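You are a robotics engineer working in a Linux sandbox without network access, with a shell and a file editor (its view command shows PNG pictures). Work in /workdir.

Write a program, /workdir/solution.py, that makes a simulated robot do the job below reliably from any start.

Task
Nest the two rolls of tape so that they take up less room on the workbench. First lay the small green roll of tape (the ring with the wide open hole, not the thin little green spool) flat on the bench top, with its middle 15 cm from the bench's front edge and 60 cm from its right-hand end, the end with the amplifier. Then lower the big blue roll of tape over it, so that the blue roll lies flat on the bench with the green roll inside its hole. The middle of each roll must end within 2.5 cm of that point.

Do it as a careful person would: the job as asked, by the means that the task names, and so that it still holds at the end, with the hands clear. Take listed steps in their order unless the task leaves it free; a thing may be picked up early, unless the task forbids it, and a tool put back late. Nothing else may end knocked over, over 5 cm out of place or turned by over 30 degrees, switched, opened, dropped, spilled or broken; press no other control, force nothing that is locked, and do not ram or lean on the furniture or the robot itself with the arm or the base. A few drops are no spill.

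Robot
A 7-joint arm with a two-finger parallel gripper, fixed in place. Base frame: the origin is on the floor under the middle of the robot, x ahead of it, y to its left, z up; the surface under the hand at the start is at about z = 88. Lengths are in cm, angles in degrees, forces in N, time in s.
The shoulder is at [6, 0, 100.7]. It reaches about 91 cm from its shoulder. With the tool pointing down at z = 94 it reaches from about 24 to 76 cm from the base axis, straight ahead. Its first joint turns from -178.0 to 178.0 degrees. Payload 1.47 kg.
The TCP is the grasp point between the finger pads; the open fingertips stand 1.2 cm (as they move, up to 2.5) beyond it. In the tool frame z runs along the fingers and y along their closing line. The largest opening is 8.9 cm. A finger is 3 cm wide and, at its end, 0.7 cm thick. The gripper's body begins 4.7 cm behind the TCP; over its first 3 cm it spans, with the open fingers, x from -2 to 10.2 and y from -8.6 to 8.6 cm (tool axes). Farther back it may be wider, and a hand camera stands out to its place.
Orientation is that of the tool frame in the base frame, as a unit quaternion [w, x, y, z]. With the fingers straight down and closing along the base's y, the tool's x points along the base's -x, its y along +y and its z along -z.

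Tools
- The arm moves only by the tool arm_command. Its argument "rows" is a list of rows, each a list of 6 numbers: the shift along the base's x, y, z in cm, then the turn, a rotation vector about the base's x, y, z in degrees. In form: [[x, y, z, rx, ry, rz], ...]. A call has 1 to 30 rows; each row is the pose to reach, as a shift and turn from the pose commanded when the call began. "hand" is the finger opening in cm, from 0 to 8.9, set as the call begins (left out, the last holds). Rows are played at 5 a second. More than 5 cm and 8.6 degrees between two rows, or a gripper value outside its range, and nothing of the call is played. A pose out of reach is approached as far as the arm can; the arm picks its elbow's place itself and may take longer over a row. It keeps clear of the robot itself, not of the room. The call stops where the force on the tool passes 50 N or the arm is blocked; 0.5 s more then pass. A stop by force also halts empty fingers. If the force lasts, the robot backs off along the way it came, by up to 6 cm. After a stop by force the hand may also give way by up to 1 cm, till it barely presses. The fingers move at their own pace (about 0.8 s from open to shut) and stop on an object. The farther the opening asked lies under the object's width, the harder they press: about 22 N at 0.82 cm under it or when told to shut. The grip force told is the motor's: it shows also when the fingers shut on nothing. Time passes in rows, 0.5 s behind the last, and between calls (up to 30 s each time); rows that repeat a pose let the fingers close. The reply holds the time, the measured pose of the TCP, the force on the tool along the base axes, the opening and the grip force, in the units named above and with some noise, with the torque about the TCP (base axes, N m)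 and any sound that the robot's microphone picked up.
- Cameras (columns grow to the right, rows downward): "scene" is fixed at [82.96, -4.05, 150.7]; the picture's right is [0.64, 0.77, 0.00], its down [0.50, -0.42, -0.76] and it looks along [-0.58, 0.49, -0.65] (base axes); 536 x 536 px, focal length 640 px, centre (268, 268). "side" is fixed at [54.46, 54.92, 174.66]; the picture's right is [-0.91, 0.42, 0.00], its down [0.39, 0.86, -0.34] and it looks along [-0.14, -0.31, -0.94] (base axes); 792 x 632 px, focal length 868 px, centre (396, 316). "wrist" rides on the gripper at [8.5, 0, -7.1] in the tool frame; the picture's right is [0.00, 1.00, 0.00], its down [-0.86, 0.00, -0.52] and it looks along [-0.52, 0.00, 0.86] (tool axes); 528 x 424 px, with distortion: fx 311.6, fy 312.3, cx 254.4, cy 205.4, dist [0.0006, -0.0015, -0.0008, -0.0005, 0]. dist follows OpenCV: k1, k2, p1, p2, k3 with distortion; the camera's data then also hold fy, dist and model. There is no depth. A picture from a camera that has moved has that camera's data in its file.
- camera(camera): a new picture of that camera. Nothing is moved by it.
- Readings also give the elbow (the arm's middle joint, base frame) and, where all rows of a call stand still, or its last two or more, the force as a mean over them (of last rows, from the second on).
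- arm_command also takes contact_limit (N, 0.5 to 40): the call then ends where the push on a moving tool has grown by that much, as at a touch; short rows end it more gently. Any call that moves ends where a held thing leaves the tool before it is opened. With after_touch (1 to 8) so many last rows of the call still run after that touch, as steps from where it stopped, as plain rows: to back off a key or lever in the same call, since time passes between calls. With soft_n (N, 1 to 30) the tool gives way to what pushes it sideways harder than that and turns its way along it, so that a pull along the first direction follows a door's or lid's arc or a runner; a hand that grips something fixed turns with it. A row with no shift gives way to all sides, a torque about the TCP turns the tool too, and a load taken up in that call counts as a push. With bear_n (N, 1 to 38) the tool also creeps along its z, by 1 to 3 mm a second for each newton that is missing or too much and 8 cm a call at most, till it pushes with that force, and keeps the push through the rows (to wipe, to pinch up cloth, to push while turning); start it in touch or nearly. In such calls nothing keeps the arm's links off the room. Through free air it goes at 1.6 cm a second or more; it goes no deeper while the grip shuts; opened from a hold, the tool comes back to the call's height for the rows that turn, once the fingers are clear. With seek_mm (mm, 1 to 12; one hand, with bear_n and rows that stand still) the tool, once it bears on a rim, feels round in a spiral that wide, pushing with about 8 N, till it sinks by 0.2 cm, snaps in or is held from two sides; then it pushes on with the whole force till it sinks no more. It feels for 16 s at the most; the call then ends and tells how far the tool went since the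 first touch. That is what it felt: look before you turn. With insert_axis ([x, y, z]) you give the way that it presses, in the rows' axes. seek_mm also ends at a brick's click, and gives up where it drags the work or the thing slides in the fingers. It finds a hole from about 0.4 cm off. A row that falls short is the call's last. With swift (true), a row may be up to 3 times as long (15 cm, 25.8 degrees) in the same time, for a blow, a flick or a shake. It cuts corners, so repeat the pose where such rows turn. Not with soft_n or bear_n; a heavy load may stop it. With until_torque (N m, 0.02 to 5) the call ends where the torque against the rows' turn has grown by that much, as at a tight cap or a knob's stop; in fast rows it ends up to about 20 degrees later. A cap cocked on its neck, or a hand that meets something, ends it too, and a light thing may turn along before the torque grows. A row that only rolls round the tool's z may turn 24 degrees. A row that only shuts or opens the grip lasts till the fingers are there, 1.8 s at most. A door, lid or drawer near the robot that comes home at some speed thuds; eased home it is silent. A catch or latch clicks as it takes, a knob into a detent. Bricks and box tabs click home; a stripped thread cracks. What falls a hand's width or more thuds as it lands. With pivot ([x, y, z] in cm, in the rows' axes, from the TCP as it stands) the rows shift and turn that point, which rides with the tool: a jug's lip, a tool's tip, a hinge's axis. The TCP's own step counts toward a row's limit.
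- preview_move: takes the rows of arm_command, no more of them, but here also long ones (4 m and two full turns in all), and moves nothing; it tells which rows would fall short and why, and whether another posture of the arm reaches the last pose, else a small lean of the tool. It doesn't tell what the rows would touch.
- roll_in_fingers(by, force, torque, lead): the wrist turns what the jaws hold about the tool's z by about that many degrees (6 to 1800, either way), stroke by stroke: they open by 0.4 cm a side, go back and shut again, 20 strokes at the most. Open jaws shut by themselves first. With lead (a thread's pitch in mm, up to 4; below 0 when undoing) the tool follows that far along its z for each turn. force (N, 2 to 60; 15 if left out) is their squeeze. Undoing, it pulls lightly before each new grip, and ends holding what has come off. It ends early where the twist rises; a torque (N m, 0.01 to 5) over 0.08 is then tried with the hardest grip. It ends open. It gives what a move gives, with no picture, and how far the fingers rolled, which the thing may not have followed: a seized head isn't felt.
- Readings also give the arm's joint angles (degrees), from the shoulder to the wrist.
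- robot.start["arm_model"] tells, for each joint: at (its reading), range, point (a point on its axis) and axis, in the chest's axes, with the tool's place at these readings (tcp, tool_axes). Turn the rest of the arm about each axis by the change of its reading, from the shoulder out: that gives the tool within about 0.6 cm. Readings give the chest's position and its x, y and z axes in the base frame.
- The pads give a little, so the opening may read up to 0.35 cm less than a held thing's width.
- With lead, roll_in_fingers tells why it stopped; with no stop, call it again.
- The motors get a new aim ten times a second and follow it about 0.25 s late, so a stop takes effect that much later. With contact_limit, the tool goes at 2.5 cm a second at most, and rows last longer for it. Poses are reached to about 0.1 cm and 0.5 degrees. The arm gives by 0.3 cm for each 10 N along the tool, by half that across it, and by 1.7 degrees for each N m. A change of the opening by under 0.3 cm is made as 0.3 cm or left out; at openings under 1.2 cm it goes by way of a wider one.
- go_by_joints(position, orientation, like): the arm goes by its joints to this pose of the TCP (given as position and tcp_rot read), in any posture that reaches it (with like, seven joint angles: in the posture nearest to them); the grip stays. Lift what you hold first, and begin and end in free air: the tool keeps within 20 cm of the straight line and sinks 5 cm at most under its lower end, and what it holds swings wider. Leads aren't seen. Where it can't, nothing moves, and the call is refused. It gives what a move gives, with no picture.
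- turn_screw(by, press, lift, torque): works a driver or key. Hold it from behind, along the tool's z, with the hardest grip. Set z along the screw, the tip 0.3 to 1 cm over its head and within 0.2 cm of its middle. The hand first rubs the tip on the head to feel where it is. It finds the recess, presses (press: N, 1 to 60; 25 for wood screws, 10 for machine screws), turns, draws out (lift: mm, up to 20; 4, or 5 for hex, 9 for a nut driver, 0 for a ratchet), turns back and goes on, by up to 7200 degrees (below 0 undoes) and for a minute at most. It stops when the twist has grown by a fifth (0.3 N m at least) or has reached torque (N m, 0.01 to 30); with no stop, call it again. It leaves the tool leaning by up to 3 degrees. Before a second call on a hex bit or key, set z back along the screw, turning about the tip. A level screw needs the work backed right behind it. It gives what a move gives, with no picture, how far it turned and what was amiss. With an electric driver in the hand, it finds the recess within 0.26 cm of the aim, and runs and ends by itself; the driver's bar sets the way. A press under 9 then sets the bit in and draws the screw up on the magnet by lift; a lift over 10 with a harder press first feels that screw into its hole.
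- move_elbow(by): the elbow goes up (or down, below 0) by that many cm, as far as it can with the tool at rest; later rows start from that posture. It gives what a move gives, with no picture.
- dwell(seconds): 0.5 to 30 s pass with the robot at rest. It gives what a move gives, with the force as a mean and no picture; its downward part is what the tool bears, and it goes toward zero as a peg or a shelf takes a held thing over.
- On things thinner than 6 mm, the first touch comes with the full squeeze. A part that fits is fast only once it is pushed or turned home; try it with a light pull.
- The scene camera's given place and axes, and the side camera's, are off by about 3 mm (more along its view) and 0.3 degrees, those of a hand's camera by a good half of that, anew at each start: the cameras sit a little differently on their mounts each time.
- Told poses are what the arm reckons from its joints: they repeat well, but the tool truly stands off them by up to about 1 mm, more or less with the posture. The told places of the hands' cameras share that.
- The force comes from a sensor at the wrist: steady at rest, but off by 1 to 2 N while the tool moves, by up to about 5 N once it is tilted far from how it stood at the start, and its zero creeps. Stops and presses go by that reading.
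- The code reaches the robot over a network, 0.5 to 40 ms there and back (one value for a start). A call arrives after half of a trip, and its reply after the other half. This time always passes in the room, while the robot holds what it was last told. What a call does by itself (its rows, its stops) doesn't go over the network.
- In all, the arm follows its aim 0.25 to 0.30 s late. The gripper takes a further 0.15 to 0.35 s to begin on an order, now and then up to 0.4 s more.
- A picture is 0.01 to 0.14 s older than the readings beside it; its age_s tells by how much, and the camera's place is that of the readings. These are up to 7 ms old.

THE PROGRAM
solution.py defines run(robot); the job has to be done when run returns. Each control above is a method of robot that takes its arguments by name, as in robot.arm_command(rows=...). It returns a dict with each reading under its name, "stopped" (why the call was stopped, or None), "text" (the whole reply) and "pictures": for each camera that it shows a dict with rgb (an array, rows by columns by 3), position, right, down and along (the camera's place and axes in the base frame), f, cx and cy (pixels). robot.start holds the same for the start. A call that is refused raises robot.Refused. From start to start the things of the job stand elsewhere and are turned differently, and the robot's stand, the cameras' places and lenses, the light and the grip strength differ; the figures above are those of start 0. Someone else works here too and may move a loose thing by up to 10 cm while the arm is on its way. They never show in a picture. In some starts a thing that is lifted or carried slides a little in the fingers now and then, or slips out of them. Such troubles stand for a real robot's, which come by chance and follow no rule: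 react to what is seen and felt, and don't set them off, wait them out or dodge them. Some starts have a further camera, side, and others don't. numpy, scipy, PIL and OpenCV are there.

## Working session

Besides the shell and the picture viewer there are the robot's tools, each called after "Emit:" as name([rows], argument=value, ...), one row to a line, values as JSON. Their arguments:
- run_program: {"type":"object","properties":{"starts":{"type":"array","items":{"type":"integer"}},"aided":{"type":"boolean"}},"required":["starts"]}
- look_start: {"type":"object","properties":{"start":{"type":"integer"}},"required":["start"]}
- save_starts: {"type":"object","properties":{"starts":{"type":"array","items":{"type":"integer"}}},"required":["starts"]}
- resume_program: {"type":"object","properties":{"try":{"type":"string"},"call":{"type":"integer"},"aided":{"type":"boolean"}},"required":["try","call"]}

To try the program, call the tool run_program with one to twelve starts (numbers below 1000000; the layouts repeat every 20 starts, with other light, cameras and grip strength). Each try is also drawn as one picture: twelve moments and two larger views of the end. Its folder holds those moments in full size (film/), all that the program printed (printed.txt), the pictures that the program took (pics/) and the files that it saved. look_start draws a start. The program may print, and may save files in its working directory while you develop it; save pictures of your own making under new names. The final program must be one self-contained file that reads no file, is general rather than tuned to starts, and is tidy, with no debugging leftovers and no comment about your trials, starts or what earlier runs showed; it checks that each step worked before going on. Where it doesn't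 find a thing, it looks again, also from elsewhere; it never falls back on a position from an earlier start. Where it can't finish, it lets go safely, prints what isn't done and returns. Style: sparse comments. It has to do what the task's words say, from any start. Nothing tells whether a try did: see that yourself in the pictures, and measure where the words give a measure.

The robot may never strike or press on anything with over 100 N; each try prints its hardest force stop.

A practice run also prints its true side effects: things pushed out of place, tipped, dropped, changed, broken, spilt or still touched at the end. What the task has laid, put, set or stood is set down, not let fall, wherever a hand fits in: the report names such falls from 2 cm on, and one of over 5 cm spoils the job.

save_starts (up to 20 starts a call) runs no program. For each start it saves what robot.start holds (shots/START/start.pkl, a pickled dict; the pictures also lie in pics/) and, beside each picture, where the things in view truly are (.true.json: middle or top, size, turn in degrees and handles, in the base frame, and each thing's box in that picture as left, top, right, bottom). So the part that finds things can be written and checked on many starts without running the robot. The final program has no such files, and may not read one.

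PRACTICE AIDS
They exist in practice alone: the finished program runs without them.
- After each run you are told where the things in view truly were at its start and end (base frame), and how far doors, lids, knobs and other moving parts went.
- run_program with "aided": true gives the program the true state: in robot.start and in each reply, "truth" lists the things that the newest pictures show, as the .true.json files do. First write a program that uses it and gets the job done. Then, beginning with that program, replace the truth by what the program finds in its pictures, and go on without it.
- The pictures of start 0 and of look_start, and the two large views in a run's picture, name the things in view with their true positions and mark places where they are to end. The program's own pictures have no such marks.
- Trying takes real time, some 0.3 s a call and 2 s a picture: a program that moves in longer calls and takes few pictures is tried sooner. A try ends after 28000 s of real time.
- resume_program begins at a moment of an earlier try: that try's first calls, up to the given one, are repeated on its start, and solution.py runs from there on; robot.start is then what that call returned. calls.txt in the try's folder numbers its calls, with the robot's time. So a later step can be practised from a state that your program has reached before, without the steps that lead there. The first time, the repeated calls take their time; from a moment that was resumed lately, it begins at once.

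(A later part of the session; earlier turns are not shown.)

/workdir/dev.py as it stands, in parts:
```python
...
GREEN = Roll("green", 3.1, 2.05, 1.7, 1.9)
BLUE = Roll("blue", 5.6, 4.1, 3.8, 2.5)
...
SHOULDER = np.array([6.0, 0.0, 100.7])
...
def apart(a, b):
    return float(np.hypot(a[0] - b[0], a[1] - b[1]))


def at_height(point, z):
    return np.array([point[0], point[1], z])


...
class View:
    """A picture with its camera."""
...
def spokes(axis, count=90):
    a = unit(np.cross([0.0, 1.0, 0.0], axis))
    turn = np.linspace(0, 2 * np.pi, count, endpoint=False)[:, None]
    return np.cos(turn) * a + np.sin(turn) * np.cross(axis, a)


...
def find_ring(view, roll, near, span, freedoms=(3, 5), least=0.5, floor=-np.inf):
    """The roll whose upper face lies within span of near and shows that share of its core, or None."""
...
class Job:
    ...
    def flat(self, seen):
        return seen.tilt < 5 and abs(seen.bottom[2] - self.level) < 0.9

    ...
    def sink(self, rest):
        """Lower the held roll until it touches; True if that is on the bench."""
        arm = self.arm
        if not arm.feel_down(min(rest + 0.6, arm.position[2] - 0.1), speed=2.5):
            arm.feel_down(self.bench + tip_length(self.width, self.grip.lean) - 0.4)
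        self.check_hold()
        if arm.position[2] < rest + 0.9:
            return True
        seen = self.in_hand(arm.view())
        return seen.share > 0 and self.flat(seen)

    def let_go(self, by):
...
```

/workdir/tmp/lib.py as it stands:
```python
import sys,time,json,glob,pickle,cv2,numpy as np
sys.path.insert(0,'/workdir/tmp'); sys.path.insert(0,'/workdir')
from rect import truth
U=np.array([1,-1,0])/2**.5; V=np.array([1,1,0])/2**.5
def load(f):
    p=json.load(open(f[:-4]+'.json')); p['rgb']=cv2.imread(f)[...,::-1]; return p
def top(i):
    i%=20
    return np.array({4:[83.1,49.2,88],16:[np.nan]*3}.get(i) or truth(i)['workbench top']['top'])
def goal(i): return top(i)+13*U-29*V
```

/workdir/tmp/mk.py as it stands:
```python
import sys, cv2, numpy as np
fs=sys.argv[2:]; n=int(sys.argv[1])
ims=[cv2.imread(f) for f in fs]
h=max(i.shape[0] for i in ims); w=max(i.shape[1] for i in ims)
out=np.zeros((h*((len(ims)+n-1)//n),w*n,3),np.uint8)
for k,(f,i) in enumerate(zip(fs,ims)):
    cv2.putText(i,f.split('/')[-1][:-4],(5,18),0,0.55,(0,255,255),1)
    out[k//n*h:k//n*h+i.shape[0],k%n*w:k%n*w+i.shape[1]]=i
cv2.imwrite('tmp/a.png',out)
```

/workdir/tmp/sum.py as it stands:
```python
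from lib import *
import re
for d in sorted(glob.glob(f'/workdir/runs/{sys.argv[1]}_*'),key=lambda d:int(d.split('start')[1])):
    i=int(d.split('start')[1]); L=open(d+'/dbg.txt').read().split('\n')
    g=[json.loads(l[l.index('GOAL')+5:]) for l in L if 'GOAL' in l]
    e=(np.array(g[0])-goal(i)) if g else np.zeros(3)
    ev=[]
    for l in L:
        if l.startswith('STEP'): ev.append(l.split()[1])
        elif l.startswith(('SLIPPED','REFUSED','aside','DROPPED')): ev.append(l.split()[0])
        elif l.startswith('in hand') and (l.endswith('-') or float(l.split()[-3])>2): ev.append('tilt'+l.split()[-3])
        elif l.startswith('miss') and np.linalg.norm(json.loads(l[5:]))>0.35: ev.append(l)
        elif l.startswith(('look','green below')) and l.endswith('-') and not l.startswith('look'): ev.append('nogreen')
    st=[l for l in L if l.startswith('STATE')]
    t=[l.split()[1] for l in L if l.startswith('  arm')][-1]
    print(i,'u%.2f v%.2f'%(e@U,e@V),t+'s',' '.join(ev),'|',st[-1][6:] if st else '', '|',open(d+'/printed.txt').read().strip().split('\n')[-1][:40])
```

```bash
cd /workdir && python3 tmp/sum.py 015
```

```text
1 u-0.12 v-0.59 120.9s lay_green nogreen aside lay_green lay_blue | 0.73 0.7 0.04 True True | The green roll lies inside the blue one 
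2 u0.00 v-0.52 129.7s lay_green clear_blue aside lay_green lay_blue | 0.64 0.77 0.27 True True | The green roll lies inside the blue one 
3 u0.02 v-0.44 90.4s lay_green DROPPED SLIPPED lay_green lay_blue | 0.66 0.84 0.21 True True | The green roll lies inside the blue one 
8 u0.02 v-0.54 103.1s lay_green DROPPED SLIPPED lay_green tilthand aside tilthand tilthand aside tilthand tilthand aside tilthand tilthand aside tilthand tilthand | 7.0 36.4 35.03 False True | Not done: laying the green roll at its p
12 u-0.14 v-0.51 94.5s lay_green lay_green lay_blue | 0.71 0.69 0.09 True True | The green roll lies inside the blue one 
13 u0.03 v-0.56 98.2s lay_green lay_blue lay_blue | 0.71 0.83 0.12 True True | The green roll lies inside the blue one 
14 u-0.03 v-0.51 122.9s lay_green DROPPED SLIPPED lay_green tilt34.43 aside tilt34.95 lay_green lay_blue | 0.7 0.61 0.23 True True | The green roll lies inside the blue one 
17 u-0.07 v-0.54 90.0s lay_green DROPPED SLIPPED lay_green lay_blue | 0.56 0.71 0.16 True True | The green roll lies inside the blue one 
```

```bash
cd /workdir && sed -n '/DROPPED/,$p' runs/015_start8/dbg.txt | cut -c1-190 | head -44; ls runs/015_start8/pics/*wrist.png | cut -c22-24 | tr '\n' ' '; python3 tmp/mk.py 4 $(ls runs/015_start8/pics/*wrist.png | sed -n 8,15p)
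```

```text
DROPPED
SLIPPED
  arm 44.3 [35.27, 38.9, 95.98] 131 -0.3 8.35 0.1 [-0.4, 0.0, -0.2] [-0.02, -0.07, 0.01] [51, 4, 2, 114, 0, 63, -78]  
  arm 45.6 [33.8, 40.45, 102.9] 135 0.1 8.88 0.2 [0.2, 0.0, -0.5] [0.01, 0.03, 0.0] [51, 2, 4, 104, 0, 73, -79]  
look green [34.56, 37.77, 91.31] 34.12 1.0 0.99
look blue [39.6, 43.36, 90.54] 0.0 0.9 0.88
STATE 7.0 36.4 35.03 False True
STEP lay_green
plan 52.85 0 0 8.9 1.09
  arm 49.4 [34.98, 38.2, 96.83] 53 0.1 8.88 0.1 [-0.1, 0.3, 0.1] [-0.06, 0.0, 0.0] [50, 2, 3, 115, 0, 64, 0]  
look green [34.48, 37.69, 91.27] 33.95 0.92 0.88
  arm 50.5 [34.78, 38.11, 95.17] 53 0.1 8.88 0.0 [0.0, 0.3, -0.1] [-0.05, 0.0, 0.01] [50, 2, 4, 117, 0, 61, 0]  
  arm 53.3 [34.85, 38.09, 89.74] 53 0.2 8.88 0.0 [0.3, -0.2, 0.1] [0.02, 0.05, 0.01] [49, 6, 4, 122, 0, 52, 0]  
  arm 54.8 [34.83, 38.08, 89.2] 53 -0.1 8.88 0.2 [-0.2, -0.1, 0.9] [0.0, 0.01, 0.01] [49, 7, 4, 122, -1, 52, 0] stopped in row 5: the force on the tool changed by as much as was aske 
still 1.0
  arm 55.8 [34.83, 38.08, 90.24] 53 -0.1 8.88 0.2 [0.1, 0.2, -0.2] [-0.03, 0.01, 0.0] [49, 6, 4, 121, -1, 53, 0]  
  arm 58.0 [34.84, 38.09, 90.26] 53 0.0 6.08 28.3 [0.0, -0.1, 2.4] [-0.02, 0.0, -0.01] [49, 6, 4, 121, -1, 53, 0]  
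gripped 6.08
  arm 59.3 [34.81, 38.05, 93.47] 53 0.2 6.0 27.3 [0.1, 0.6, -1.0] [-0.1, 0.02, 0.0] [49, 3, 4, 119, 0, 58, 0]  
  arm 60.3 [34.83, 38.07, 93.51] 53 0.2 6.0 27.2 [0.2, 0.4, -0.7] [-0.06, 0.03, 0.0] [49, 3, 4, 118, 0, 58, 0]  
in hand green -
aside [53.73, 36.79, 88.0]
  arm 63.3 [54.06, 37.22, 93.48] 53 -0.1 6.0 27.0 [-0.3, 0.7, -0.4] [-0.1, -0.04, 0.0] [38, 28, 0, 84, 0, 68, -15]  
  arm 64.4 [54.04, 37.23, 93.47] 53 -0.1 6.0 26.8 [0.4, 0.2, -0.5] [-0.04, 0.05, 0.0] [38, 28, 0, 84, 0, 68, -15]  
in hand green -
  arm 65.3 [53.74, 36.81, 93.47] 53 -0.1 6.0 27.0 [0.2, 0.2, -0.7] [-0.03, 0.02, 0.0] [38, 27, 0, 86, 0, 67, -15]  
  arm 66.8 [53.82, 36.76, 92.37] 53 -0.3 6.0 26.6 [-0.1, 0.5, 0.6] [-0.08, 0.0, 0.0] [38, 28, 0, 86, 0, 66, -16] stopped in row 5: the force on the tool changed by as much as was aske 
  arm 67.8 [53.82, 36.76, 92.37] 53 -0.3 6.0 26.9 [-0.1, 0.4, 0.3] [-0.06, 0.0, 0.01] [38, 28, 0, 86, 0, 66, -16]  
in hand green -
aside [32.59, 58.08, 88.0]
  arm 68.8 [53.76, 36.82, 93.43] 53 -0.1 6.0 27.0 [0.6, 0.8, -1.1] [-0.13, 0.1, 0.0] [38, 27, 0, 86, 0, 67, -15]  
  arm 70.7 [48.94, 47.64, 93.48] 53 -0.1 6.0 27.6 [-0.6, 0.3, -0.1] [-0.01, -0.06, 0.0] [46, 36, 3, 71, -2, 72, -4]  
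  arm 72.3 [44.19, 52.56, 93.42] 53 0.1 6.0 27.0 [-0.3, 0.4, -0.4] [-0.05, -0.03, 0.0] [52, 38, 4, 68, -2, 74, 2]  
  arm 74.5 [32.98, 58.53, 93.53] 53 0.1 6.0 26.5 [0.4, 0.0, -0.1] [0.0, 0.05, 0.0] [61, 37, 6, 70, -4, 73, 14]  
  arm 75.5 [33.02, 58.51, 93.54] 53 0.1 6.0 26.4 [0.0, 0.3, -0.5] [-0.05, 0.0, 0.0] [61, 37, 6, 70, -4, 73, 14]  
in hand green -
  arm 76.6 [32.59, 58.08, 93.5] 53 -0.1 6.0 27.1 [0.3, 0.2, -0.1] [-0.03, 0.04, -0.01] [61, 36, 6, 72, -4, 72, 15]  
  arm 77.9 [32.58, 58.02, 92.58] 53 0.1 6.0 26.5 [0.2, 0.7, 0.0] [-0.1, 0.05, 0.0] [61, 36, 6, 74, -4, 70, 14] stopped in row 4: the force on the tool changed by as much as was aske 
  arm 78.9 [32.58, 58.02, 92.58] 53 0.1 6.0 26.3 [0.2, 0.5, 0.2] [-0.09, 0.06, 0.0] [61, 36, 6, 74, -4, 70, 14]  
in hand green -
aside [60.77, 29.69, 88.0]
  arm 79.9 [32.55, 58.1, 93.49] 53 -0.2 6.0 26.4 [0.1, 0.3, -0.3] [-0.06, 0.03, 0.0] [61, 36, 6, 72, -4, 72, 15]  
  arm 82.0 [43.98, 52.75, 93.45] 53 -0.0 6.0 26.9 [-0.1, 0.2, -0.3] [-0.02, 0.0, 0.0] [51, 38, 5, 68, -3, 74, 3]  
  arm 83.6 [48.88, 47.89, 93.48] 53 -0.0 6.0 26.9 [0.1, 0.4, -0.8] [-0.06, 0.02, 0.0] [45, 37, 4, 71, -2, 72, -4]  
000 002 006 010 013 017 021 023 028 033 039 042 047 051 057 062 069 074 081 086 090 095 
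```

View /workdir/tmp/a.png

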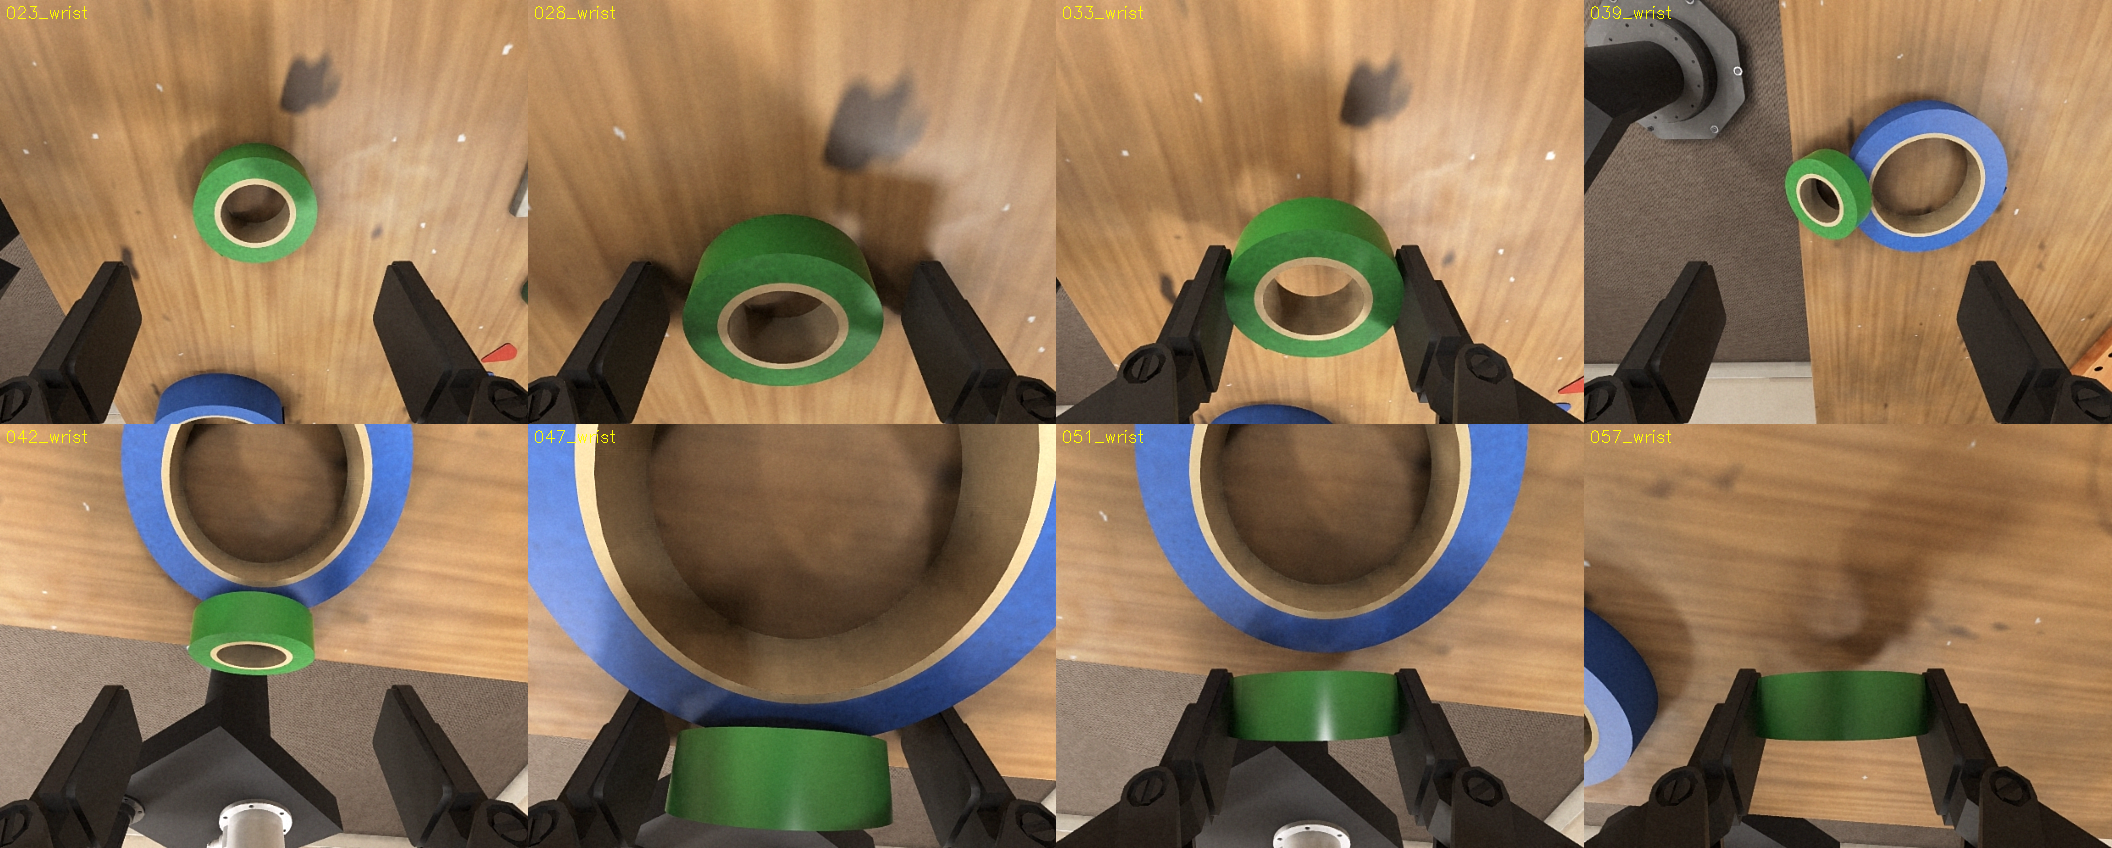

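```bash
cd /workdir && python3 - <<'EOF'
s = open('dev.py').read()
def rep(a, b):
    global s
    assert s.count(a) == 1, (s.count(a), a)
    s = s.replace(a, b)
rep('''        return seen.share > 0 and self.flat(seen)
''', '''        return not seen.share or seen.lowest < self.level + 0.9
''')
rep('''"""Lower the held roll until it touches; True if that is on the bench."""''',
    '''"""Lower the held roll until it touches; False if it is seen to have stopped short of the bench."""''')
open('dev.py', 'w').write(s)
EOF
python3 tmp/stage.py 8:g,0,-6.3 4:gput,-30,10 14:gput,3,-10 16:bput,-12,-8 6:b,0,-2 2:b,2.5,0
```

```text
(no output)
```

Emit:
run_program(starts=[2,4,6,8,14,16])

```text
start 2: the program ran to its end; ended at 126 s after 95 calls; force stops 0; side effects: none; picture: runs/016_start2/film.png
truly, at the start (base frame, cm): insulating tape middle [32.4, 53.0, 88.9], turned -17.0 degrees; workbench top top [76.0, 49.2, 88.0], turned -45.0 degrees; masking tape middle [52.5, 34.1, 89.2], turned -156.0 degrees
truly, at the end (base frame, cm): insulating tape middle [64.9, 19.8, 88.9], turned -21.0 degrees; workbench top top [76.0, 49.2, 88.0], turned -45.0 degrees; masking tape middle [64.4, 19.3, 89.2], turned 109.0 degrees; spare guitar neck middle [87.4, 22.6, 89.0], turned -45.0 degrees; green nine-volt battery middle [71.5, 47.3, 88.8], turned -30.0 degrees; white scratchplate middle [89.9, 44.7, 88.1], turned -45.0 degrees; battery test key middle [71.9, 58.5, 90.9], slid to -0.0 (shut 0.0, open 0.2); blue plectrum middle [49.5, 57.9, 88.1], turned 55.0 degrees; wire offcut middle [55.9, 61.7, 88.2], turned -5.0 degrees; battery tester middle [70.7, 62.3, 89.3], turned -45.0 degrees; white lithium cell middle [81.3, 60.1, 91.7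], turned -45.0 degrees
truly, parts that move: battery test key slides from 0 (shut) to 2 (open) mm: -0 at the start, -0 to -0 on the way, -0 at the end; tuner switch turns from -14 (shut) to 14 (open) degrees: -14 at the start, -14 to -14 on the way, -14 at the end; second bench drawer slides from 0 (shut) to 360 (open) mm: 0 at the start, 0 to 0 on the way, 0 at the end
staged ['b', '2.5', '0']
The blue roll isn't in the fingers; looking for it again.
The green roll lies inside the blue one at the goal.

start 4: the program ran to its end; ended at 98 s after 72 calls; force stops 0; side effects: none; picture: runs/016_start4/film.png
truly, at the start (base frame, cm): insulating tape middle [43.3, 44.9, 88.9], turned 77.0 degrees; masking tape middle [59.3, 31.8, 89.2], turned 7.0 degrees
truly, at the end (base frame, cm): insulating tape middle [71.8, 20.1, 88.9], turned 70.0 degrees; masking tape middle [71.2, 19.5, 89.2], turned 12.0 degrees; spare guitar neck middle [94.5, 22.6, 89.0], turned -45.0 degrees; green nine-volt battery middle [78.6, 47.3, 88.8], turned -30.0 degrees; blue plectrum middle [56.6, 57.9, 88.1], turned 55.0 degrees; wire offcut middle [63.0, 61.7, 88.2], turned -5.0 degrees
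staged ['gput', '-30', '10']
The green roll lies inside the blue one at the goal.

start 6: the program ran to its end; ended at 76 s after 55 calls; force stops 0; side effects: none; picture: runs/016_start6/film.png
truly, at the start (base frame, cm): insulating tape middle [31.7, 46.2, 88.9], turned -31.0 degrees; workbench top top [72.5, 45.6, 88.0], turned -45.0 degrees; masking tape middle [44.3, 38.0, 89.2], turned 166.0 degrees; blue plectrum middle [46.0, 54.4, 88.1], turned 55.0 degrees; red plectrum middle [43.7, 57.2, 88.1], turned -15.0 degrees; wire offcut middle [52.4, 58.1, 88.2], turned -5.0 degrees; desoldering wick middle [40.8, 64.0, 88.4], turned 25.0 degrees; green nine-volt battery middle [68.0, 43.8, 88.8], turned -30.0 degrees; guitar lead plug middle [46.6, 68.7, 88.7], turned 46.0 degrees; red hookup wire middle [30.9, 71.6, 90.8], turned -45.0 degrees; battery test key middle [68.4, 55.0, 90.9], slid to -0.0 (shut 0.0, open 0.2)
truly, at the end (base frame, cm): insulating tape middle [61.3, 16.0, 88.9], turned -32.0 degrees; workbench top top [72.5, 45.6, 88.0], turned -45.0 degrees; masking tape middle [60.9, 15.6, 89.2], turned 165.0 degrees; spare guitar neck middle [83.9, 19.0, 89.0], turned -45.0 degrees; green nine-volt battery middle [68.0, 43.8, 88.8], turned -30.0 degrees; white scratchplate middle [86.4, 41.2, 88.1], turned -45.0 degrees; battery test key middle [68.4, 55.0, 90.9], slid to -0.0 (shut 0.0, open 0.2); blue plectrum middle [46.0, 54.4, 88.1], turned 55.0 degrees; wire offcut middle [52.4, 58.1, 88.2], turned -5.0 degrees
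truly, parts that move: battery test key slides from 0 (shut) to 2 (open) mm: -0 at the start, -0 to -0 on the way, -0 at the end
staged ['b', '0', '-2']
The blue roll isn't in the fingers; looking for it again.
The green roll lies inside the blue one at the goal.

start 8: the program ran to its end; ended at 138 s after 111 calls; force stops 0; side effects: none; picture: runs/016_start8/film.png
truly, at the start (base frame, cm): insulating tape middle [30.6, 54.5, 88.9], turned 8.0 degrees; workbench top top [79.5, 52.7, 88.0], turned -45.0 degrees; masking tape middle [39.4, 43.5, 89.2], turned 134.0 degrees
truly, at the end (base frame, cm): insulating tape middle [68.2, 23.2, 88.9], turned -1.0 degrees; masking tape middle [67.7, 22.8, 89.2], turned 128.0 degrees; spare guitar neck middle [91.0, 26.1, 89.0], turned -45.0 degrees; green nine-volt battery middle [75.1, 50.9, 88.8], turned -30.0 degrees; blue plectrum middle [53.0, 61.4, 88.1], turned 55.0 degrees; wire offcut middle [59.5, 65.2, 88.2], turned -5.0 degrees
truly, parts that move: second bench drawer slides from 0 (shut) to 360 (open) mm: 0 at the start, 0 to 0 on the way, 0 at the end
staged ['g', '0', '-6.3']
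The green roll isn't in the fingers; looking for it again.
The blue roll isn't in the fingers; looking for it again.
The green roll lies inside the blue one at the goal.

start 14: the program ran to its end; ended at 105 s after 74 calls; force stops 0; side effects: none; picture: runs/016_start14/film.png
truly, at the start (base frame, cm): insulating tape middle [33.4, 53.0, 88.9], turned 68.0 degrees; workbench top top [79.5, 52.7, 88.0], turned -45.0 degrees; masking tape middle [48.4, 40.5, 89.2], turned 73.0 degrees
truly, at the end (base frame, cm): insulating tape middle [68.5, 22.9, 88.9], turned 68.0 degrees; workbench top top [79.5, 52.7, 88.0], turned -45.0 degrees; masking tape middle [68.0, 22.4, 89.2], turned 76.0 degrees; spare guitar neck middle [91.0, 26.1, 89.0], turned -45.0 degrees; green nine-volt battery middle [75.1, 50.9, 88.8], turned -30.0 degrees; white scratchplate middle [93.5, 48.3, 88.1], turned -45.0 degrees; blue plectrum middle [53.0, 61.4, 88.1], turned 55.0 degrees; wire offcut middle [59.5, 65.2, 88.2], turned -5.0 degrees; battery tester middle [74.2, 65.8, 89.3], turned -45.0 degrees
truly, parts that move: tuner switch turns from -14 (shut) to 14 (open) degrees: -14 at the start, -14 to -14 on the way, -14 at the end; second bench drawer slides from 0 (shut) to 360 (open) mm: 0 at the start, 0 to 0 on the way, 0 at the end
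staged ['gput', '3', '-10']
The green roll lies inside the blue one at the goal.

start 16: the program ran to its end; ended at 105 s after 76 calls; force stops 0; side effects: none; picture: runs/016_start16/film.png
truly, at the start (base frame, cm): insulating tape middle [27.8, 50.8, 88.9], turned 151.0 degrees; masking tape middle [44.6, 29.6, 89.2], turned -63.0 degrees
truly, at the end (base frame, cm): insulating tape middle [65.0, 19.8, 88.9], turned 151.0 degrees; masking tape middle [64.5, 19.4, 89.2], turned -70.0 degrees; spare guitar neck middle [87.4, 22.6, 89.0], turned -45.0 degrees; green nine-volt battery middle [71.5, 47.3, 88.8], turned -30.0 degrees; white scratchplate middle [89.9, 44.7, 88.1], turned -45.0 degrees; battery test key middle [71.9, 58.5, 90.9], slid to -0.0 (shut 0.0, open 0.2); blue plectrum middle [49.5, 57.9, 88.1], turned 55.0 degrees; wire offcut middle [55.9, 61.7, 88.2], turned -5.0 degrees; battery tester middle [70.7, 62.3, 89.3], turned -45.0 degrees
truly, parts that move: battery test key slides from 0 (shut) to 2 (open) mm: -0 at the start, -0 to -0 on the way, -0 at the end; tuner switch turns from -14 (shut) to 14 (open) degrees: -14 at the start, -14 to -14 on the way, -14 at the end
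staged ['bput', '-12', '-8']
The green roll lies inside the blue one at the goal.
```

```bash
cd /workdir && python3 tmp/sum.py 016
```

```text
2 u0.02 v-0.54 126.1s lay_green lay_blue DROPPED SLIPPED clear_blue aside lay_blue | 0.67 0.86 0.28 True True | The green roll lies inside the blue one 
4 u-0.29 v-0.55 98.0s lay_green lay_green lay_blue | 0.81 0.96 0.27 True True | The green roll lies inside the blue one 
6 u-0.02 v-0.52 75.5s lay_green lay_blue DROPPED SLIPPED | 0.51 0.74 0.24 True True | The green roll lies inside the blue one 
8 u0.09 v-0.52 137.5s lay_green DROPPED SLIPPED lay_green tilthand aside tilthand lay_green lay_blue SLIPPED lay_blue miss [-0.16, 0.32, 0.0] | 0.67 0.66 0.08 True True | The green roll lies inside the blue one 
14 u-0.01 v-0.49 104.8s lay_green lay_green lay_blue | 0.69 0.76 0.17 True True | The green roll lies inside the blue one 
16 unan vnan 105.4s lay_green lay_green lay_blue | 0.7 0.75 0.12 True True | The green roll lies inside the blue one 
```

```bash
cd /workdir && cp dev.py solution.py && cat > tmp/fp.py <<'EOF'
from lib import *
import dev
from dev import *
dev.log=lambda *a:None
from multiprocessing import Pool
def test(f):
    p=load(f); out=[]
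    v=View(p)
    wrist='wrist' in f
    for roll in (GREEN,BLUE):
        if wrist:
            if v.axes[2,2]>-0.5 or v.eye[2]<107: continue
            near=v.eye+v.axes[2]*((88+roll.height-v.eye[2])/v.axes[2,2])
            find=lambda v: find_ring(v,roll,near,45,floor=86)
        else:
            find=lambda v: find_ring(v,roll,at_height(SHOULDER,88+roll.height),95,freedoms=(2,),least=0.4)
        v=View(p)
        for k in range(2):
            s=find(v)
            if not s: break
            out.append((f,roll.name,k,s.top.round(1).tolist(),round(s.tilt),round(s.core_share,2),round(s.share,2)))
            pts=np.vstack([c+spokes(s.axis)*(roll.outer+0.6) for c in (s.top,s.bottom)])
            l=(pts-v.eye)@v.axes.T; px=np.c_[l[:,0]/l[:,2]*v.focal[0]+v.centre[0],l[:,1]/l[:,2]*v.focal[1]+v.centre[1]]
            img=np.ascontiguousarray(v.rgb); cv2.fillConvexPoly(img,cv2.convexHull(px.astype(np.int32)),(170,120,70)); v.rgb=img
    return out
fs=sorted(f for r in ('008','009','010') for f in glob.glob(f'/workdir/runs/{r}_*/pics/*.png'))
with Pool(4) as P: R=[o for r in P.map(test,fs) for o in r]
print(len(fs),len(R))
for o in R:
    if o[2]==1 or o[-1]<0.55: print(o)
EOF
cd tmp && timeout 550 python3 fp.py | cut -c16-200 | tail -30
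```

```text
/009_start8/pics/042_wrist.png', 'green', 0, [69.1, 22.6, 89.6], 0, np.float64(0.56), np.float64(0.53))
```

Emit:
run_program(starts=[20,21,22,23,24,25,26,27,28,29,30,31])

```text
start 20: the program ran to its end; ended at 75 s after 54 calls; force stops 0; side effects: none; picture: runs/017_start20/film.png
truly, at the start (base frame, cm): insulating tape middle [33.9, 55.9, 88.9], turned -90.0 degrees; workbench top top [76.0, 56.2, 88.0], turned -45.0 degrees; masking tape middle [52.5, 36.8, 89.2], turned -41.0 degrees
truly, at the end (base frame, cm): insulating tape middle [64.6, 26.9, 88.9], turned -91.0 degrees; workbench top top [76.0, 56.2, 88.0], turned -45.0 degrees; masking tape middle [64.2, 26.4, 89.2], turned -45.0 degrees; spare guitar neck middle [87.4, 29.6, 89.0], turned -45.0 degrees; green nine-volt battery middle [71.5, 54.4, 88.8], turned -30.0 degrees; white scratchplate middle [89.9, 51.8, 88.1], turned -45.0 degrees; blue plectrum middle [49.5, 65.0, 88.1], turned 55.0 degrees; wire offcut middle [55.9, 68.7, 88.2], turned -5.0 degrees; battery tester middle [70.7, 69.3, 89.3], turned -45.0 degrees
The green roll lies inside the blue one at the goal.

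start 21: the program ran to its end; ended at 77 s after 52 calls; force stops 0; side effects: none; picture: runs/017_start21/film.png
truly, at the start (base frame, cm): insulating tape middle [26.9, 51.7, 88.9], turned -173.0 degrees; workbench top top [72.5, 45.6, 88.0], turned -45.0 degrees; masking tape middle [39.7, 37.2, 89.2], turned 137.0 degrees
truly, at the end (base frame, cm): insulating tape middle [61.8, 16.2, 88.9], turned -174.0 degrees; workbench top top [72.5, 45.6, 88.0], turned -45.0 degrees; masking tape middle [61.3, 15.6, 89.2], turned 135.0 degrees; spare guitar neck middle [83.9, 19.0, 89.0], turned -45.0 degrees; green nine-volt battery middle [68.0, 43.8, 88.8], turned -30.0 degrees; white scratchplate middle [86.4, 41.2, 88.1], turned -45.0 degrees; battery test key middle [68.4, 55.0, 90.9], slid to -0.0 (shut 0.0, open 0.2); blue plectrum middle [46.0, 54.4, 88.1], turned 55.0 degrees; wire offcut middle [52.4, 58.1, 88.2], turned -5.0 degrees; battery tester middle [67.2, 58.7, 89.3], turned -45.0 degrees; white lithium cell middle [77.8, 56.6, 91.7], turned -45.0 degrees
truly, parts that move: battery test key slides from 0 (shut) to 2 (open) mm: -0 at the start, -0 to -0 on the way, -0 at the end; second bench drawer slides from 0 (shut) to 360 (open) mm: 0 at the start, 0 to 0 on the way, 0 at the end
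The green roll lies inside the blue one at the goal.

start 22: the program ran to its end; ended at 87 s after 68 calls; force stops 0; side effects: none; picture: runs/017_start22/film.png
truly, at the start (base frame, cm): insulating tape middle [32.4, 53.0, 88.9], turned -17.0 degrees; workbench top top [76.0, 49.2, 88.0], turned -45.0 degrees; masking tape middle [52.5, 34.1, 89.2], turned -156.0 degrees; blue plectrum middle [49.5, 57.9, 88.1], turned 55.0 degrees
truly, at the end (base frame, cm): insulating tape middle [64.9, 19.8, 88.9], turned -26.0 degrees; workbench top top [76.0, 49.2, 88.0], turned -45.0 degrees; masking tape middle [64.3, 19.4, 89.2], turned -163.0 degrees; spare guitar neck middle [87.4, 22.6, 89.0], turned -45.0 degrees; green nine-volt battery middle [71.5, 47.3, 88.8], turned -30.0 degrees; white scratchplate middle [89.9, 44.7, 88.1], turned -45.0 degrees; battery test key middle [71.9, 58.5, 90.9], slid to -0.0 (shut 0.0, open 0.2); blue plectrum middle [49.5, 57.9, 88.1], turned 55.0 degrees; wire offcut middle [55.9, 61.7, 88.2], turned -5.0 degrees; battery tester middle [70.7, 62.3, 89.3], turned -45.0 degrees; white lithium cell middle [81.3, 60.1, 91.7], turned -45.0 degrees
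truly, parts that move: battery test key slides from 0 (shut) to 2 (open) mm: -0 at the start, -0 to -0 on the way, -0 at the end; tuner switch turns from -14 (shut) to 14 (open) degrees: -14 at the start, -14 to -14 on the way, -14 at the end
The blue roll isn't in the fingers; looking for it again.
The green roll lies inside the blue one at the goal.

start 23: the program ran to its end; ended at 72 s after 53 calls; force stops 0; side effects: none; picture: runs/017_start23/film.png
truly, at the start (base frame, cm): insulating tape middle [39.0, 46.3, 88.9], turned 75.0 degrees; workbench top top [76.0, 42.1, 88.0], turned -45.0 degrees; masking tape middle [48.9, 32.3, 89.2], turned -66.0 degrees; blue plectrum middle [49.5, 50.8, 88.1], turned 55.0 degrees; red plectrum middle [47.3, 53.7, 88.1], turned -15.0 degrees; desoldering wick middle [44.3, 60.5, 88.4], turned 25.0 degrees; pot holding block middle [33.2, 69.3, 89.5], turned -45.0 degrees
truly, at the end (base frame, cm): insulating tape middle [64.6, 13.2, 88.9], turned 75.0 degrees; workbench top top [76.0, 42.1, 88.0], turned -45.0 degrees; masking tape middle [64.0, 12.6, 89.2], turned -70.0 degrees; spare guitar neck middle [87.4, 15.5, 89.0], turned -45.0 degrees; green nine-volt battery middle [71.5, 40.3, 88.8], turned -30.0 degrees; white scratchplate middle [89.9, 37.7, 88.1], turned -45.0 degrees; battery test key middle [71.9, 51.4, 90.9], slid to -0.0 (shut 0.0, open 0.2); blue plectrum middle [49.5, 50.8, 88.1], turned 55.0 degrees; wire offcut middle [55.9, 54.6, 88.2], turned -5.0 degrees; battery tester middle [70.7, 55.2, 89.3], turned -45.0 degrees; white lithium cell middle [81.3, 53.1, 91.7], turned -45.0 degrees
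truly, parts that move: battery test key slides from 0 (shut) to 2 (open) mm: -0 at the start, -0 to -0 on the way, -0 at the end; tuner switch turns from -14 (shut) to 14 (open) degrees: -14 at the start, -14 to -14 on the way, -14 at the end; tuner input jack turns from 0 (shut) to 8 (open) degrees: 0 at the start, 0 to 0 on the way, 0 at the end; second bench drawer slides from 0 (shut) to 360 (open) mm: 0 at the start, 0 to 0 on the way, 0 at the end
The green roll lies inside the blue one at the goal.

start 24: the program ran to its end; ended at 73 s after 52 calls; force stops 0; side effects: none; picture: runs/017_start24/film.png
truly, at the start (base frame, cm): insulating tape middle [43.3, 44.9, 88.9], turned 77.0 degrees; workbench top top [83.1, 49.2, 88.0], turned -45.0 degrees; masking tape middle [59.3, 31.8, 89.2], turned 7.0 degrees
truly, at the end (base frame, cm): insulating tape middle [71.9, 19.8, 88.9], turned 77.0 degrees; workbench top top [83.1, 49.2, 88.0], turned -45.0 degrees; masking tape middle [71.5, 19.3, 89.2], turned 12.0 degrees; spare guitar neck middle [94.5, 22.6, 89.0], turned -45.0 degrees; green nine-volt battery middle [78.6, 47.3, 88.8], turned -30.0 degrees; white scratchplate middle [97.0, 44.7, 88.1], turned -45.0 degrees; battery test key middle [79.0, 58.5, 90.9], slid to -0.0 (shut 0.0, open 0.2); blue plectrum middle [56.6, 57.9, 88.1], turned 55.0 degrees; wire offcut middle [63.0, 61.7, 88.2], turned -5.0 degrees
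truly, parts that move: battery test key slides from 0 (shut) to 2 (open) mm: -0 at the start, -0 to -0 on the way, -0 at the end; tuner switch turns from -14 (shut) to 14 (open) degrees: -14 at the start, -14 to -14 on the way, -14 at the end; second bench drawer slides from 0 (shut) to 360 (open) mm: 0 at the start, 0 to 0 on the way, 0 at the end
The green roll lies inside the blue one at the goal.

start 25: the program ran to its end; ended at 72 s after 52 calls; force stops 0; side effects: none; picture: runs/017_start25/film.png
truly, at the start (base frame, cm): insulating tape middle [36.0, 53.8, 88.9], turned 74.0 degrees; workbench top top [79.5, 45.6, 88.0], turned -45.0 degrees; masking tape middle [54.3, 36.8, 89.2], turned -125.0 degrees
truly, at the end (base frame, cm): insulating tape middle [68.4, 16.2, 88.9], turned 74.0 degrees; workbench top top [79.5, 45.6, 88.0], turned -45.0 degrees; masking tape middle [67.9, 15.7, 89.2], turned -123.0 degrees; spare guitar neck middle [91.0, 19.0, 89.0], turned -45.0 degrees; green nine-volt battery middle [75.1, 43.8, 88.8], turned -30.0 degrees; white scratchplate middle [93.5, 41.2, 88.1], turned -45.0 degrees; battery test key middle [75.4, 55.0, 90.9], slid to -0.0 (shut 0.0, open 0.2); blue plectrum middle [53.0, 54.4, 88.1], turned 55.0 degrees; wire offcut middle [59.5, 58.1, 88.2], turned -5.0 degrees; battery tester middle [74.2, 58.7, 89.3], turned -45.0 degrees; white lithium cell middle [84.8, 56.6, 91.7], turned -45.0 degrees
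truly, parts that move: battery test key slides from 0 (shut) to 2 (open) mm: -0 at the start, -0 to -0 on the way, -0 at the end; tuner switch turns from -14 (shut) to 14 (open) degrees: -14 at the start, -14 to -14 on the way, -14 at the end; second bench drawer slides from 0 (shut) to 360 (open) mm: 0 at the start, 0 to 0 on the way, 0 at the end
The green roll lies inside the blue one at the goal.

start 26: the program ran to its end; ended at 74 s after 53 calls; force stops 0; side effects: none; picture: runs/017_start26/film.png
truly, at the start (base frame, cm): insulating tape middle [31.7, 46.2, 88.9], turned -31.0 degrees; workbench top top [72.5, 45.6, 88.0], turned -45.0 degrees; masking tape middle [44.3, 38.0, 89.2], turned 165.0 degrees
truly, at the end (base frame, cm): insulating tape middle [61.2, 15.8, 88.9], turned -31.0 degrees; workbench top top [72.5, 45.6, 88.0], turned -45.0 degrees; masking tape middle [60.6, 15.4, 89.2], turned 167.0 degrees; spare guitar neck middle [83.9, 19.0, 89.0], turned -45.0 degrees; green nine-volt battery middle [68.0, 43.8, 88.8], turned -30.0 degrees; white scratchplate middle [86.4, 41.2, 88.1], turned -45.0 degrees; battery test key middle [68.4, 54.9, 90.9], slid to -0.0 (shut 0.0, open 0.2); blue plectrum middle [46.0, 54.4, 88.1], turned 55.0 degrees; wire offcut middle [52.4, 58.1, 88.2], turned -5.0 degrees; battery tester middle [67.2, 58.7, 89.3], turned -45.0 degrees
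truly, parts that move: battery test key slides from 0 (shut) to 2 (open) mm: -0 at the start, -0 to -0 on the way, -0 at the end
The green roll lies inside the blue one at the goal.

start 27: the program ran to its end; ended at 84 s after 62 calls; force stops 0; side effects: none; picture: runs/017_start27/film.png
truly, at the start (base frame, cm): insulating tape middle [34.3, 49.8, 88.9], turned 113.0 degrees; workbench top top [76.0, 49.2, 88.0], turned -45.0 degrees; masking tape middle [50.8, 37.5, 89.2], turned -80.0 degrees
truly, at the end (base frame, cm): insulating tape middle [64.4, 20.3, 88.9], turned 122.0 degrees; workbench top top [76.0, 49.2, 88.0], turned -45.0 degrees; masking tape middle [63.9, 19.7, 89.2], turned -87.0 degrees; spare guitar neck middle [87.4, 22.6, 89.0], turned -45.0 degrees; green nine-volt battery middle [71.5, 47.3, 88.8], turned -30.0 degrees; white scratchplate middle [89.9, 44.7, 88.1], turned -45.0 degrees; battery test key middle [71.9, 58.5, 90.9], slid to -0.0 (shut 0.0, open 0.2); blue plectrum middle [49.5, 57.9, 88.1], turned 55.0 degrees; wire offcut middle [55.9, 61.7, 88.2], turned -5.0 degrees; battery tester middle [70.7, 62.3, 89.3], turned -45.0 degrees
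truly, parts that move: tuner switch turns from -14 (shut) to 14 (open) degrees: -14 at the start, -14 to -14 on the way, -14 at the end; battery test key slides from 0 (shut) to 2 (open) mm: -0 at the start, -0 to -0 on the way, -0 at the end
The green roll lies inside the blue one at the goal.

start 28: the program ran to its end; ended at 77 s after 53 calls; force stops 0; side effects: none; picture: runs/017_start28/film.png
truly, at the start (base frame, cm): insulating tape middle [30.6, 54.5, 88.9], turned 8.0 degrees; workbench top top [79.5, 52.7, 88.0], turned -45.0 degrees; masking tape middle [39.4, 43.5, 89.2], turned 134.0 degrees; volume pot middle [35.7, 81.0, 90.3], turned -45.0 degrees; red hookup wire middle [37.9, 78.7, 90.8], turned -45.0 degrees; pot holding block middle [36.7, 79.9, 89.5], turned -45.0 degrees
truly, at the end (base frame, cm): insulating tape middle [68.2, 23.5, 88.9], turned 7.0 degrees; workbench top top [79.5, 52.7, 88.0], turned -45.0 degrees; masking tape middle [67.7, 23.0, 89.2], turned 136.0 degrees; spare guitar neck middle [91.0, 26.1, 89.0], turned -45.0 degrees; green nine-volt battery middle [75.1, 50.9, 88.8], turned -30.0 degrees; white scratchplate middle [93.5, 48.3, 88.1], turned -45.0 degrees; battery test key middle [75.4, 62.0, 90.9], slid to -0.0 (shut 0.0, open 0.2); blue plectrum middle [53.0, 61.4, 88.1], turned 55.0 degrees; wire offcut middle [59.5, 65.2, 88.2], turned -5.0 degrees; battery tester middle [74.2, 65.8, 89.3], turned -45.0 degrees
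truly, parts that move: tuner switch turns from -14 (shut) to 14 (open) degrees: -14 at the start, -14 to -14 on the way, -14 at the end; battery test key slides from 0 (shut) to 2 (open) mm: -0 at the start, -0 to -0 on the way, -0 at the end; second bench drawer slides from 0 (shut) to 360 (open) mm: 0 at the start, 0 to 0 on the way, 0 at the end
The green roll lies inside the blue one at the goal.

start 29: the program ran to its end; ended at 74 s after 52 calls; force stops 0; side effects: none; picture: runs/017_start29/film.png
truly, at the start (base frame, cm): insulating tape middle [32.0, 50.8, 88.9], turned 4.0 degrees; workbench top top [76.0, 49.1, 88.0], turned -45.0 degrees; masking tape middle [45.3, 40.0, 89.2], turned -100.0 degrees
truly, at the end (base frame, cm): insulating tape middle [64.8, 19.7, 88.9], turned 4.0 degrees; workbench top top [76.0, 49.1, 88.0], turned -45.0 degrees; masking tape middle [64.3, 19.1, 89.2], turned -102.0 degrees; spare guitar neck middle [87.4, 22.5, 89.0], turned -45.0 degrees; green nine-volt battery middle [71.5, 47.3, 88.8], turned -30.0 degrees; white scratchplate middle [89.9, 44.7, 88.1], turned -45.0 degrees; battery test key middle [71.9, 58.5, 90.9], slid to -0.0 (shut 0.0, open 0.2); blue plectrum middle [49.5, 57.9, 88.1], turned 55.0 degrees; wire offcut middle [55.9, 61.7, 88.2], turned -5.0 degrees; battery tester middle [70.7, 62.2, 89.3], turned -45.0 degrees
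truly, parts that move: tuner switch turns from -14 (shut) to 14 (open) degrees: -14 at the start, -14 to -14 on the way, -14 at the end; battery test key slides from 0 (shut) to 2 (open) mm: -0 at the start, -0 to -0 on the way, -0 at the end; second bench drawer slides from 0 (shut) to 360 (open) mm: 0 at the start, 0 to 0 on the way, 0 at the end
The green roll lies inside the blue one at the goal.

start 30: the program ran to its end; ended at 84 s after 61 calls; force stops 0; side effects: none; picture: runs/017_start30/film.png
truly, at the start (base frame, cm): insulating tape middle [41.3, 52.1, 88.9], turned 135.0 degrees; workbench top top [76.0, 49.2, 88.0], turned -45.0 degrees; masking tape middle [59.0, 32.1, 89.2], turned -164.0 degrees; blue plectrum middle [49.5, 57.9, 88.1], turned 55.0 degrees; red plectrum middle [47.3, 60.8, 88.1], turned -15.0 degrees; desoldering wick middle [44.3, 67.6, 88.4], turned 25.0 degrees
truly, at the end (base frame, cm): insulating tape middle [65.0, 19.6, 88.9], turned 134.0 degrees; workbench top top [76.0, 49.2, 88.0], turned -45.0 degrees; masking tape middle [64.6, 19.2, 89.2], turned -166.0 degrees; spare guitar neck middle [87.4, 22.6, 89.0], turned -45.0 degrees; green nine-volt battery middle [71.5, 47.3, 88.8], turned -30.0 degrees; white scratchplate middle [89.9, 44.7, 88.1], turned -45.0 degrees; battery test key middle [71.9, 58.5, 90.9], slid to -0.0 (shut 0.0, open 0.2); blue plectrum middle [49.5, 57.9, 88.1], turned 55.0 degrees; wire offcut middle [55.9, 61.7, 88.2], turned -5.0 degrees; battery tester middle [70.7, 62.3, 89.3], turned -45.0 degrees; white lithium cell middle [81.3, 60.1, 91.7], turned -45.0 degrees
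truly, parts that move: battery test key slides from 0 (shut) to 2 (open) mm: -0 at the start, -0 to -0 on the way, -0 at the end
The green roll lies inside the blue one at the goal.

start 31: the program ran to its end; ended at 78 s after 56 calls; force stops 0; side effects: none; picture: runs/017_start31/film.png
truly, at the start (base frame, cm): insulating tape middle [33.1, 47.7, 88.9], turned 7.0 degrees; workbench top top [72.5, 45.6, 88.0], turned -45.0 degrees; masking tape middle [54.5, 28.7, 89.2], turned 35.0 degrees
truly, at the end (base frame, cm): insulating tape middle [61.2, 16.4, 88.9], turned 7.0 degrees; workbench top top [72.5, 45.6, 88.0], turned -45.0 degrees; masking tape middle [60.7, 15.9, 89.2], turned 37.0 degrees; spare guitar neck middle [83.9, 19.0, 89.0], turned -45.0 degrees; green nine-volt battery middle [68.0, 43.8, 88.8], turned -30.0 degrees; white scratchplate middle [86.4, 41.2, 88.1], turned -45.0 degrees; battery test key middle [68.4, 55.0, 90.9], slid to -0.0 (shut 0.0, open 0.2); blue plectrum middle [46.0, 54.4, 88.1], turned 55.0 degrees; wire offcut middle [52.4, 58.1, 88.2], turned -5.0 degrees; battery tester middle [67.2, 58.7, 89.3], turned -45.0 degrees; white lithium cell middle [77.8, 56.6, 91.7], turned -45.0 degrees
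truly, parts that move: battery test key slides from 0 (shut) to 2 (open) mm: -0 at the start, -0 to -0 on the way, -0 at the end; tuner switch turns from -14 (shut) to 14 (open) degrees: -14 at the start, -14 to -14 on the way, -14 at the end
The green roll lies inside the blue one at the goal.
```

```bash
cd /workdir && python3 tmp/sum.py 017
```

```text
20 u-0.25 v-0.56 75.2s lay_green lay_blue | 0.59 0.73 0.19 True True | The green roll lies inside the blue one 
21 u0.25 v-0.32 77.2s lay_green lay_blue | 0.72 0.97 0.26 True True | The green roll lies inside the blue one 
22 u0.02 v-0.39 87.5s lay_green lay_blue SLIPPED lay_blue miss [-0.27, 0.31, 0.0] | 0.66 0.68 0.2 True True | The green roll lies inside the blue one 
23 u-0.39 v-0.32 71.5s lay_green lay_blue | 0.81 0.87 0.16 True True | The green roll lies inside the blue one 
24 u-0.05 v-0.45 73.2s lay_green lay_blue | 0.64 0.85 0.23 True True | The green roll lies inside the blue one 
25 u0.12 v-0.34 72.1s lay_green lay_blue | 0.7 0.54 0.26 True True | The green roll lies inside the blue one 
26 u0.12 v-0.62 74.2s lay_green lay_blue | 0.69 0.54 0.24 True True | The green roll lies inside the blue one 
27 u-0.68 v-0.34 84.0s lay_green lay_blue | 0.74 0.77 0.06 True True | The green roll lies inside the blue one 
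28 u-0.12 v-0.47 77.4s lay_green lay_blue | 0.61 0.65 0.18 True True | The green roll lies inside the blue one 
29 u0.05 v-0.51 74.1s lay_green lay_blue | 0.76 0.7 0.08 True True | The green roll lies inside the blue one 
30 u0.17 v-0.38 84.2s lay_green lay_blue | 0.57 0.77 0.2 True True | The green roll lies inside the blue one 
31 u-0.12 v-0.37 77.5s lay_green lay_blue | 0.68 0.75 0.17 True True | The green roll lies inside the blue one 
```

```bash
cd /workdir/tmp && cat > light.py <<'EOF'
from lib import *
import dev
from dev import *
dev.log=lambda *a:None
from multiprocessing import Pool
import collections
mods={'dark':(.55,.55,.55),'bright':(1.3,1.3,1.3),'warm':(1.12,1,.86),'cool':(.88,1,1.14),'green':(.94,1.08,.94),'magenta':(1.06,.92,1.06),'blur':None,'noise':None}
def test(f):
    p=load(f); v0=View(p); out=[]
    if v0.axes[2,2]>-0.5 or v0.eye[2]<107: return out
    for roll in (GREEN,BLUE):
        near=v0.eye+v0.axes[2]*((88+roll.height-v0.eye[2])/v0.axes[2,2])
        s0=find_ring(v0,roll,near,40,floor=86)
        if not s0 or s0.share<0.6: continue
        for k,g in mods.items():
            v=View(p)
            if g: v.rgb=np.clip(v.rgb*np.float32(g),0,255)
            elif k=='blur': v.rgb=cv2.GaussianBlur(v.rgb,(0,0),1.5)
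            else: v.rgb=np.clip(v.rgb+np.random.randn(*v.rgb.shape).astype(np.float32)*8,0,255)
            s=find_ring(v,roll,near,40,floor=86)
            out.append((roll.name,k,'miss' if not s else 'off' if apart(s.top,s0.top)>0.35 or abs(s.top[2]-s0.top[2])>0.7 or s.tilt>5 else 'ok',f,round(v0.eye[2])))
    return out
fs=sorted(glob.glob('/workdir/runs/017_*/pics/*wrist.png'))
with Pool(4) as P: R=[o for r in P.map(test,fs) for o in r]
c=collections.Counter(o[:3] for o in R)
for r in ('green','blue'):
    print(r,{k:(c[r,k,'ok'],c[r,k,'off'],c[r,k,'miss']) for k in mods})
print(collections.Counter((o[0],o[2],o[4]) for o in R if o[2]!='ok'))
EOF
timeout 560 python3 light.py; cd ..; python3 - <<'EOF'
import glob,re,json,numpy as np
best=[]
for f in glob.glob('runs/0[01][0-9]_*/dbg.txt'):
    if int(f[5:8])<8: continue
    for l in open(f):
        if l.startswith('  arm'):
            a=re.findall(r'\[[^\]]*\]',l)
            best.append((round(float(np.linalg.norm(json.loads(a[1]))),1),f[5:17],l.split()[1]))
print(sorted(best)[-5:])
EOF
grep -l REFUSED runs/0{08,09,1*}_*/dbg.txt; grep -h '^green below' runs/0{08,09,10,17}_*/dbg.txt | awk '{print $(NF-1)}' | sort -n | head -3; grep -h '^end' runs/0{08,09,10,17}_*/dbg.txt | awk '{print $5}' | sort -n | head -3
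```

```text
green {'dark': (64, 1, 0), 'bright': (59, 5, 1), 'warm': (58, 7, 0), 'cool': (56, 9, 0), 'green': (48, 4, 13), 'magenta': (57, 7, 1), 'blur': (56, 8, 1), 'noise': (64, 1, 0)}
blue {'dark': (64, 0, 0), 'bright': (60, 1, 3), 'warm': (33, 30, 1), 'cool': (58, 5, 1), 'green': (57, 6, 1), 'magenta': (64, 0, 0), 'blur': (53, 11, 0), 'noise': (64, 0, 0)}
Counter({('green', 'off', 110): 21, ('blue', 'off', 110): 20, ('blue', 'off', 125): 19, ('green', 'off', 125): 10, ('green', 'miss', 110): 9, ('green', 'off', 118): 5, ('green', 'miss', 126): 4, ('blue', 'off', 126): 3, ('blue', 'off', 124): 3, ('green', 'off', 120): 2, ('blue', 'off', 120): 2, ('green', 'miss', 125): 2, ('blue', 'miss', 116): 2, ('blue', 'off', 116): 2, ('blue', 'off', 118): 2, ('green', 'off', 126): 2, ('blue', 'miss', 126): 2, ('green', 'off', 124): 2, ('blue', 'off', 122): 1, ('blue', 'off', 123): 1, ('green', 'miss', 120): 1, ('blue', 'miss', 125): 1, ('blue', 'miss', 110): 1})
[(3.6, '009_start10/', '27.4'), (3.9, '017_start28/', '11.2'), (4.4, '016_start14/', '14.1'), (4.6, '010_start14/', '14.2'), (4.7, '015_start14/', '13.5')]
0.5
0.5
0.5
34
44
48
```

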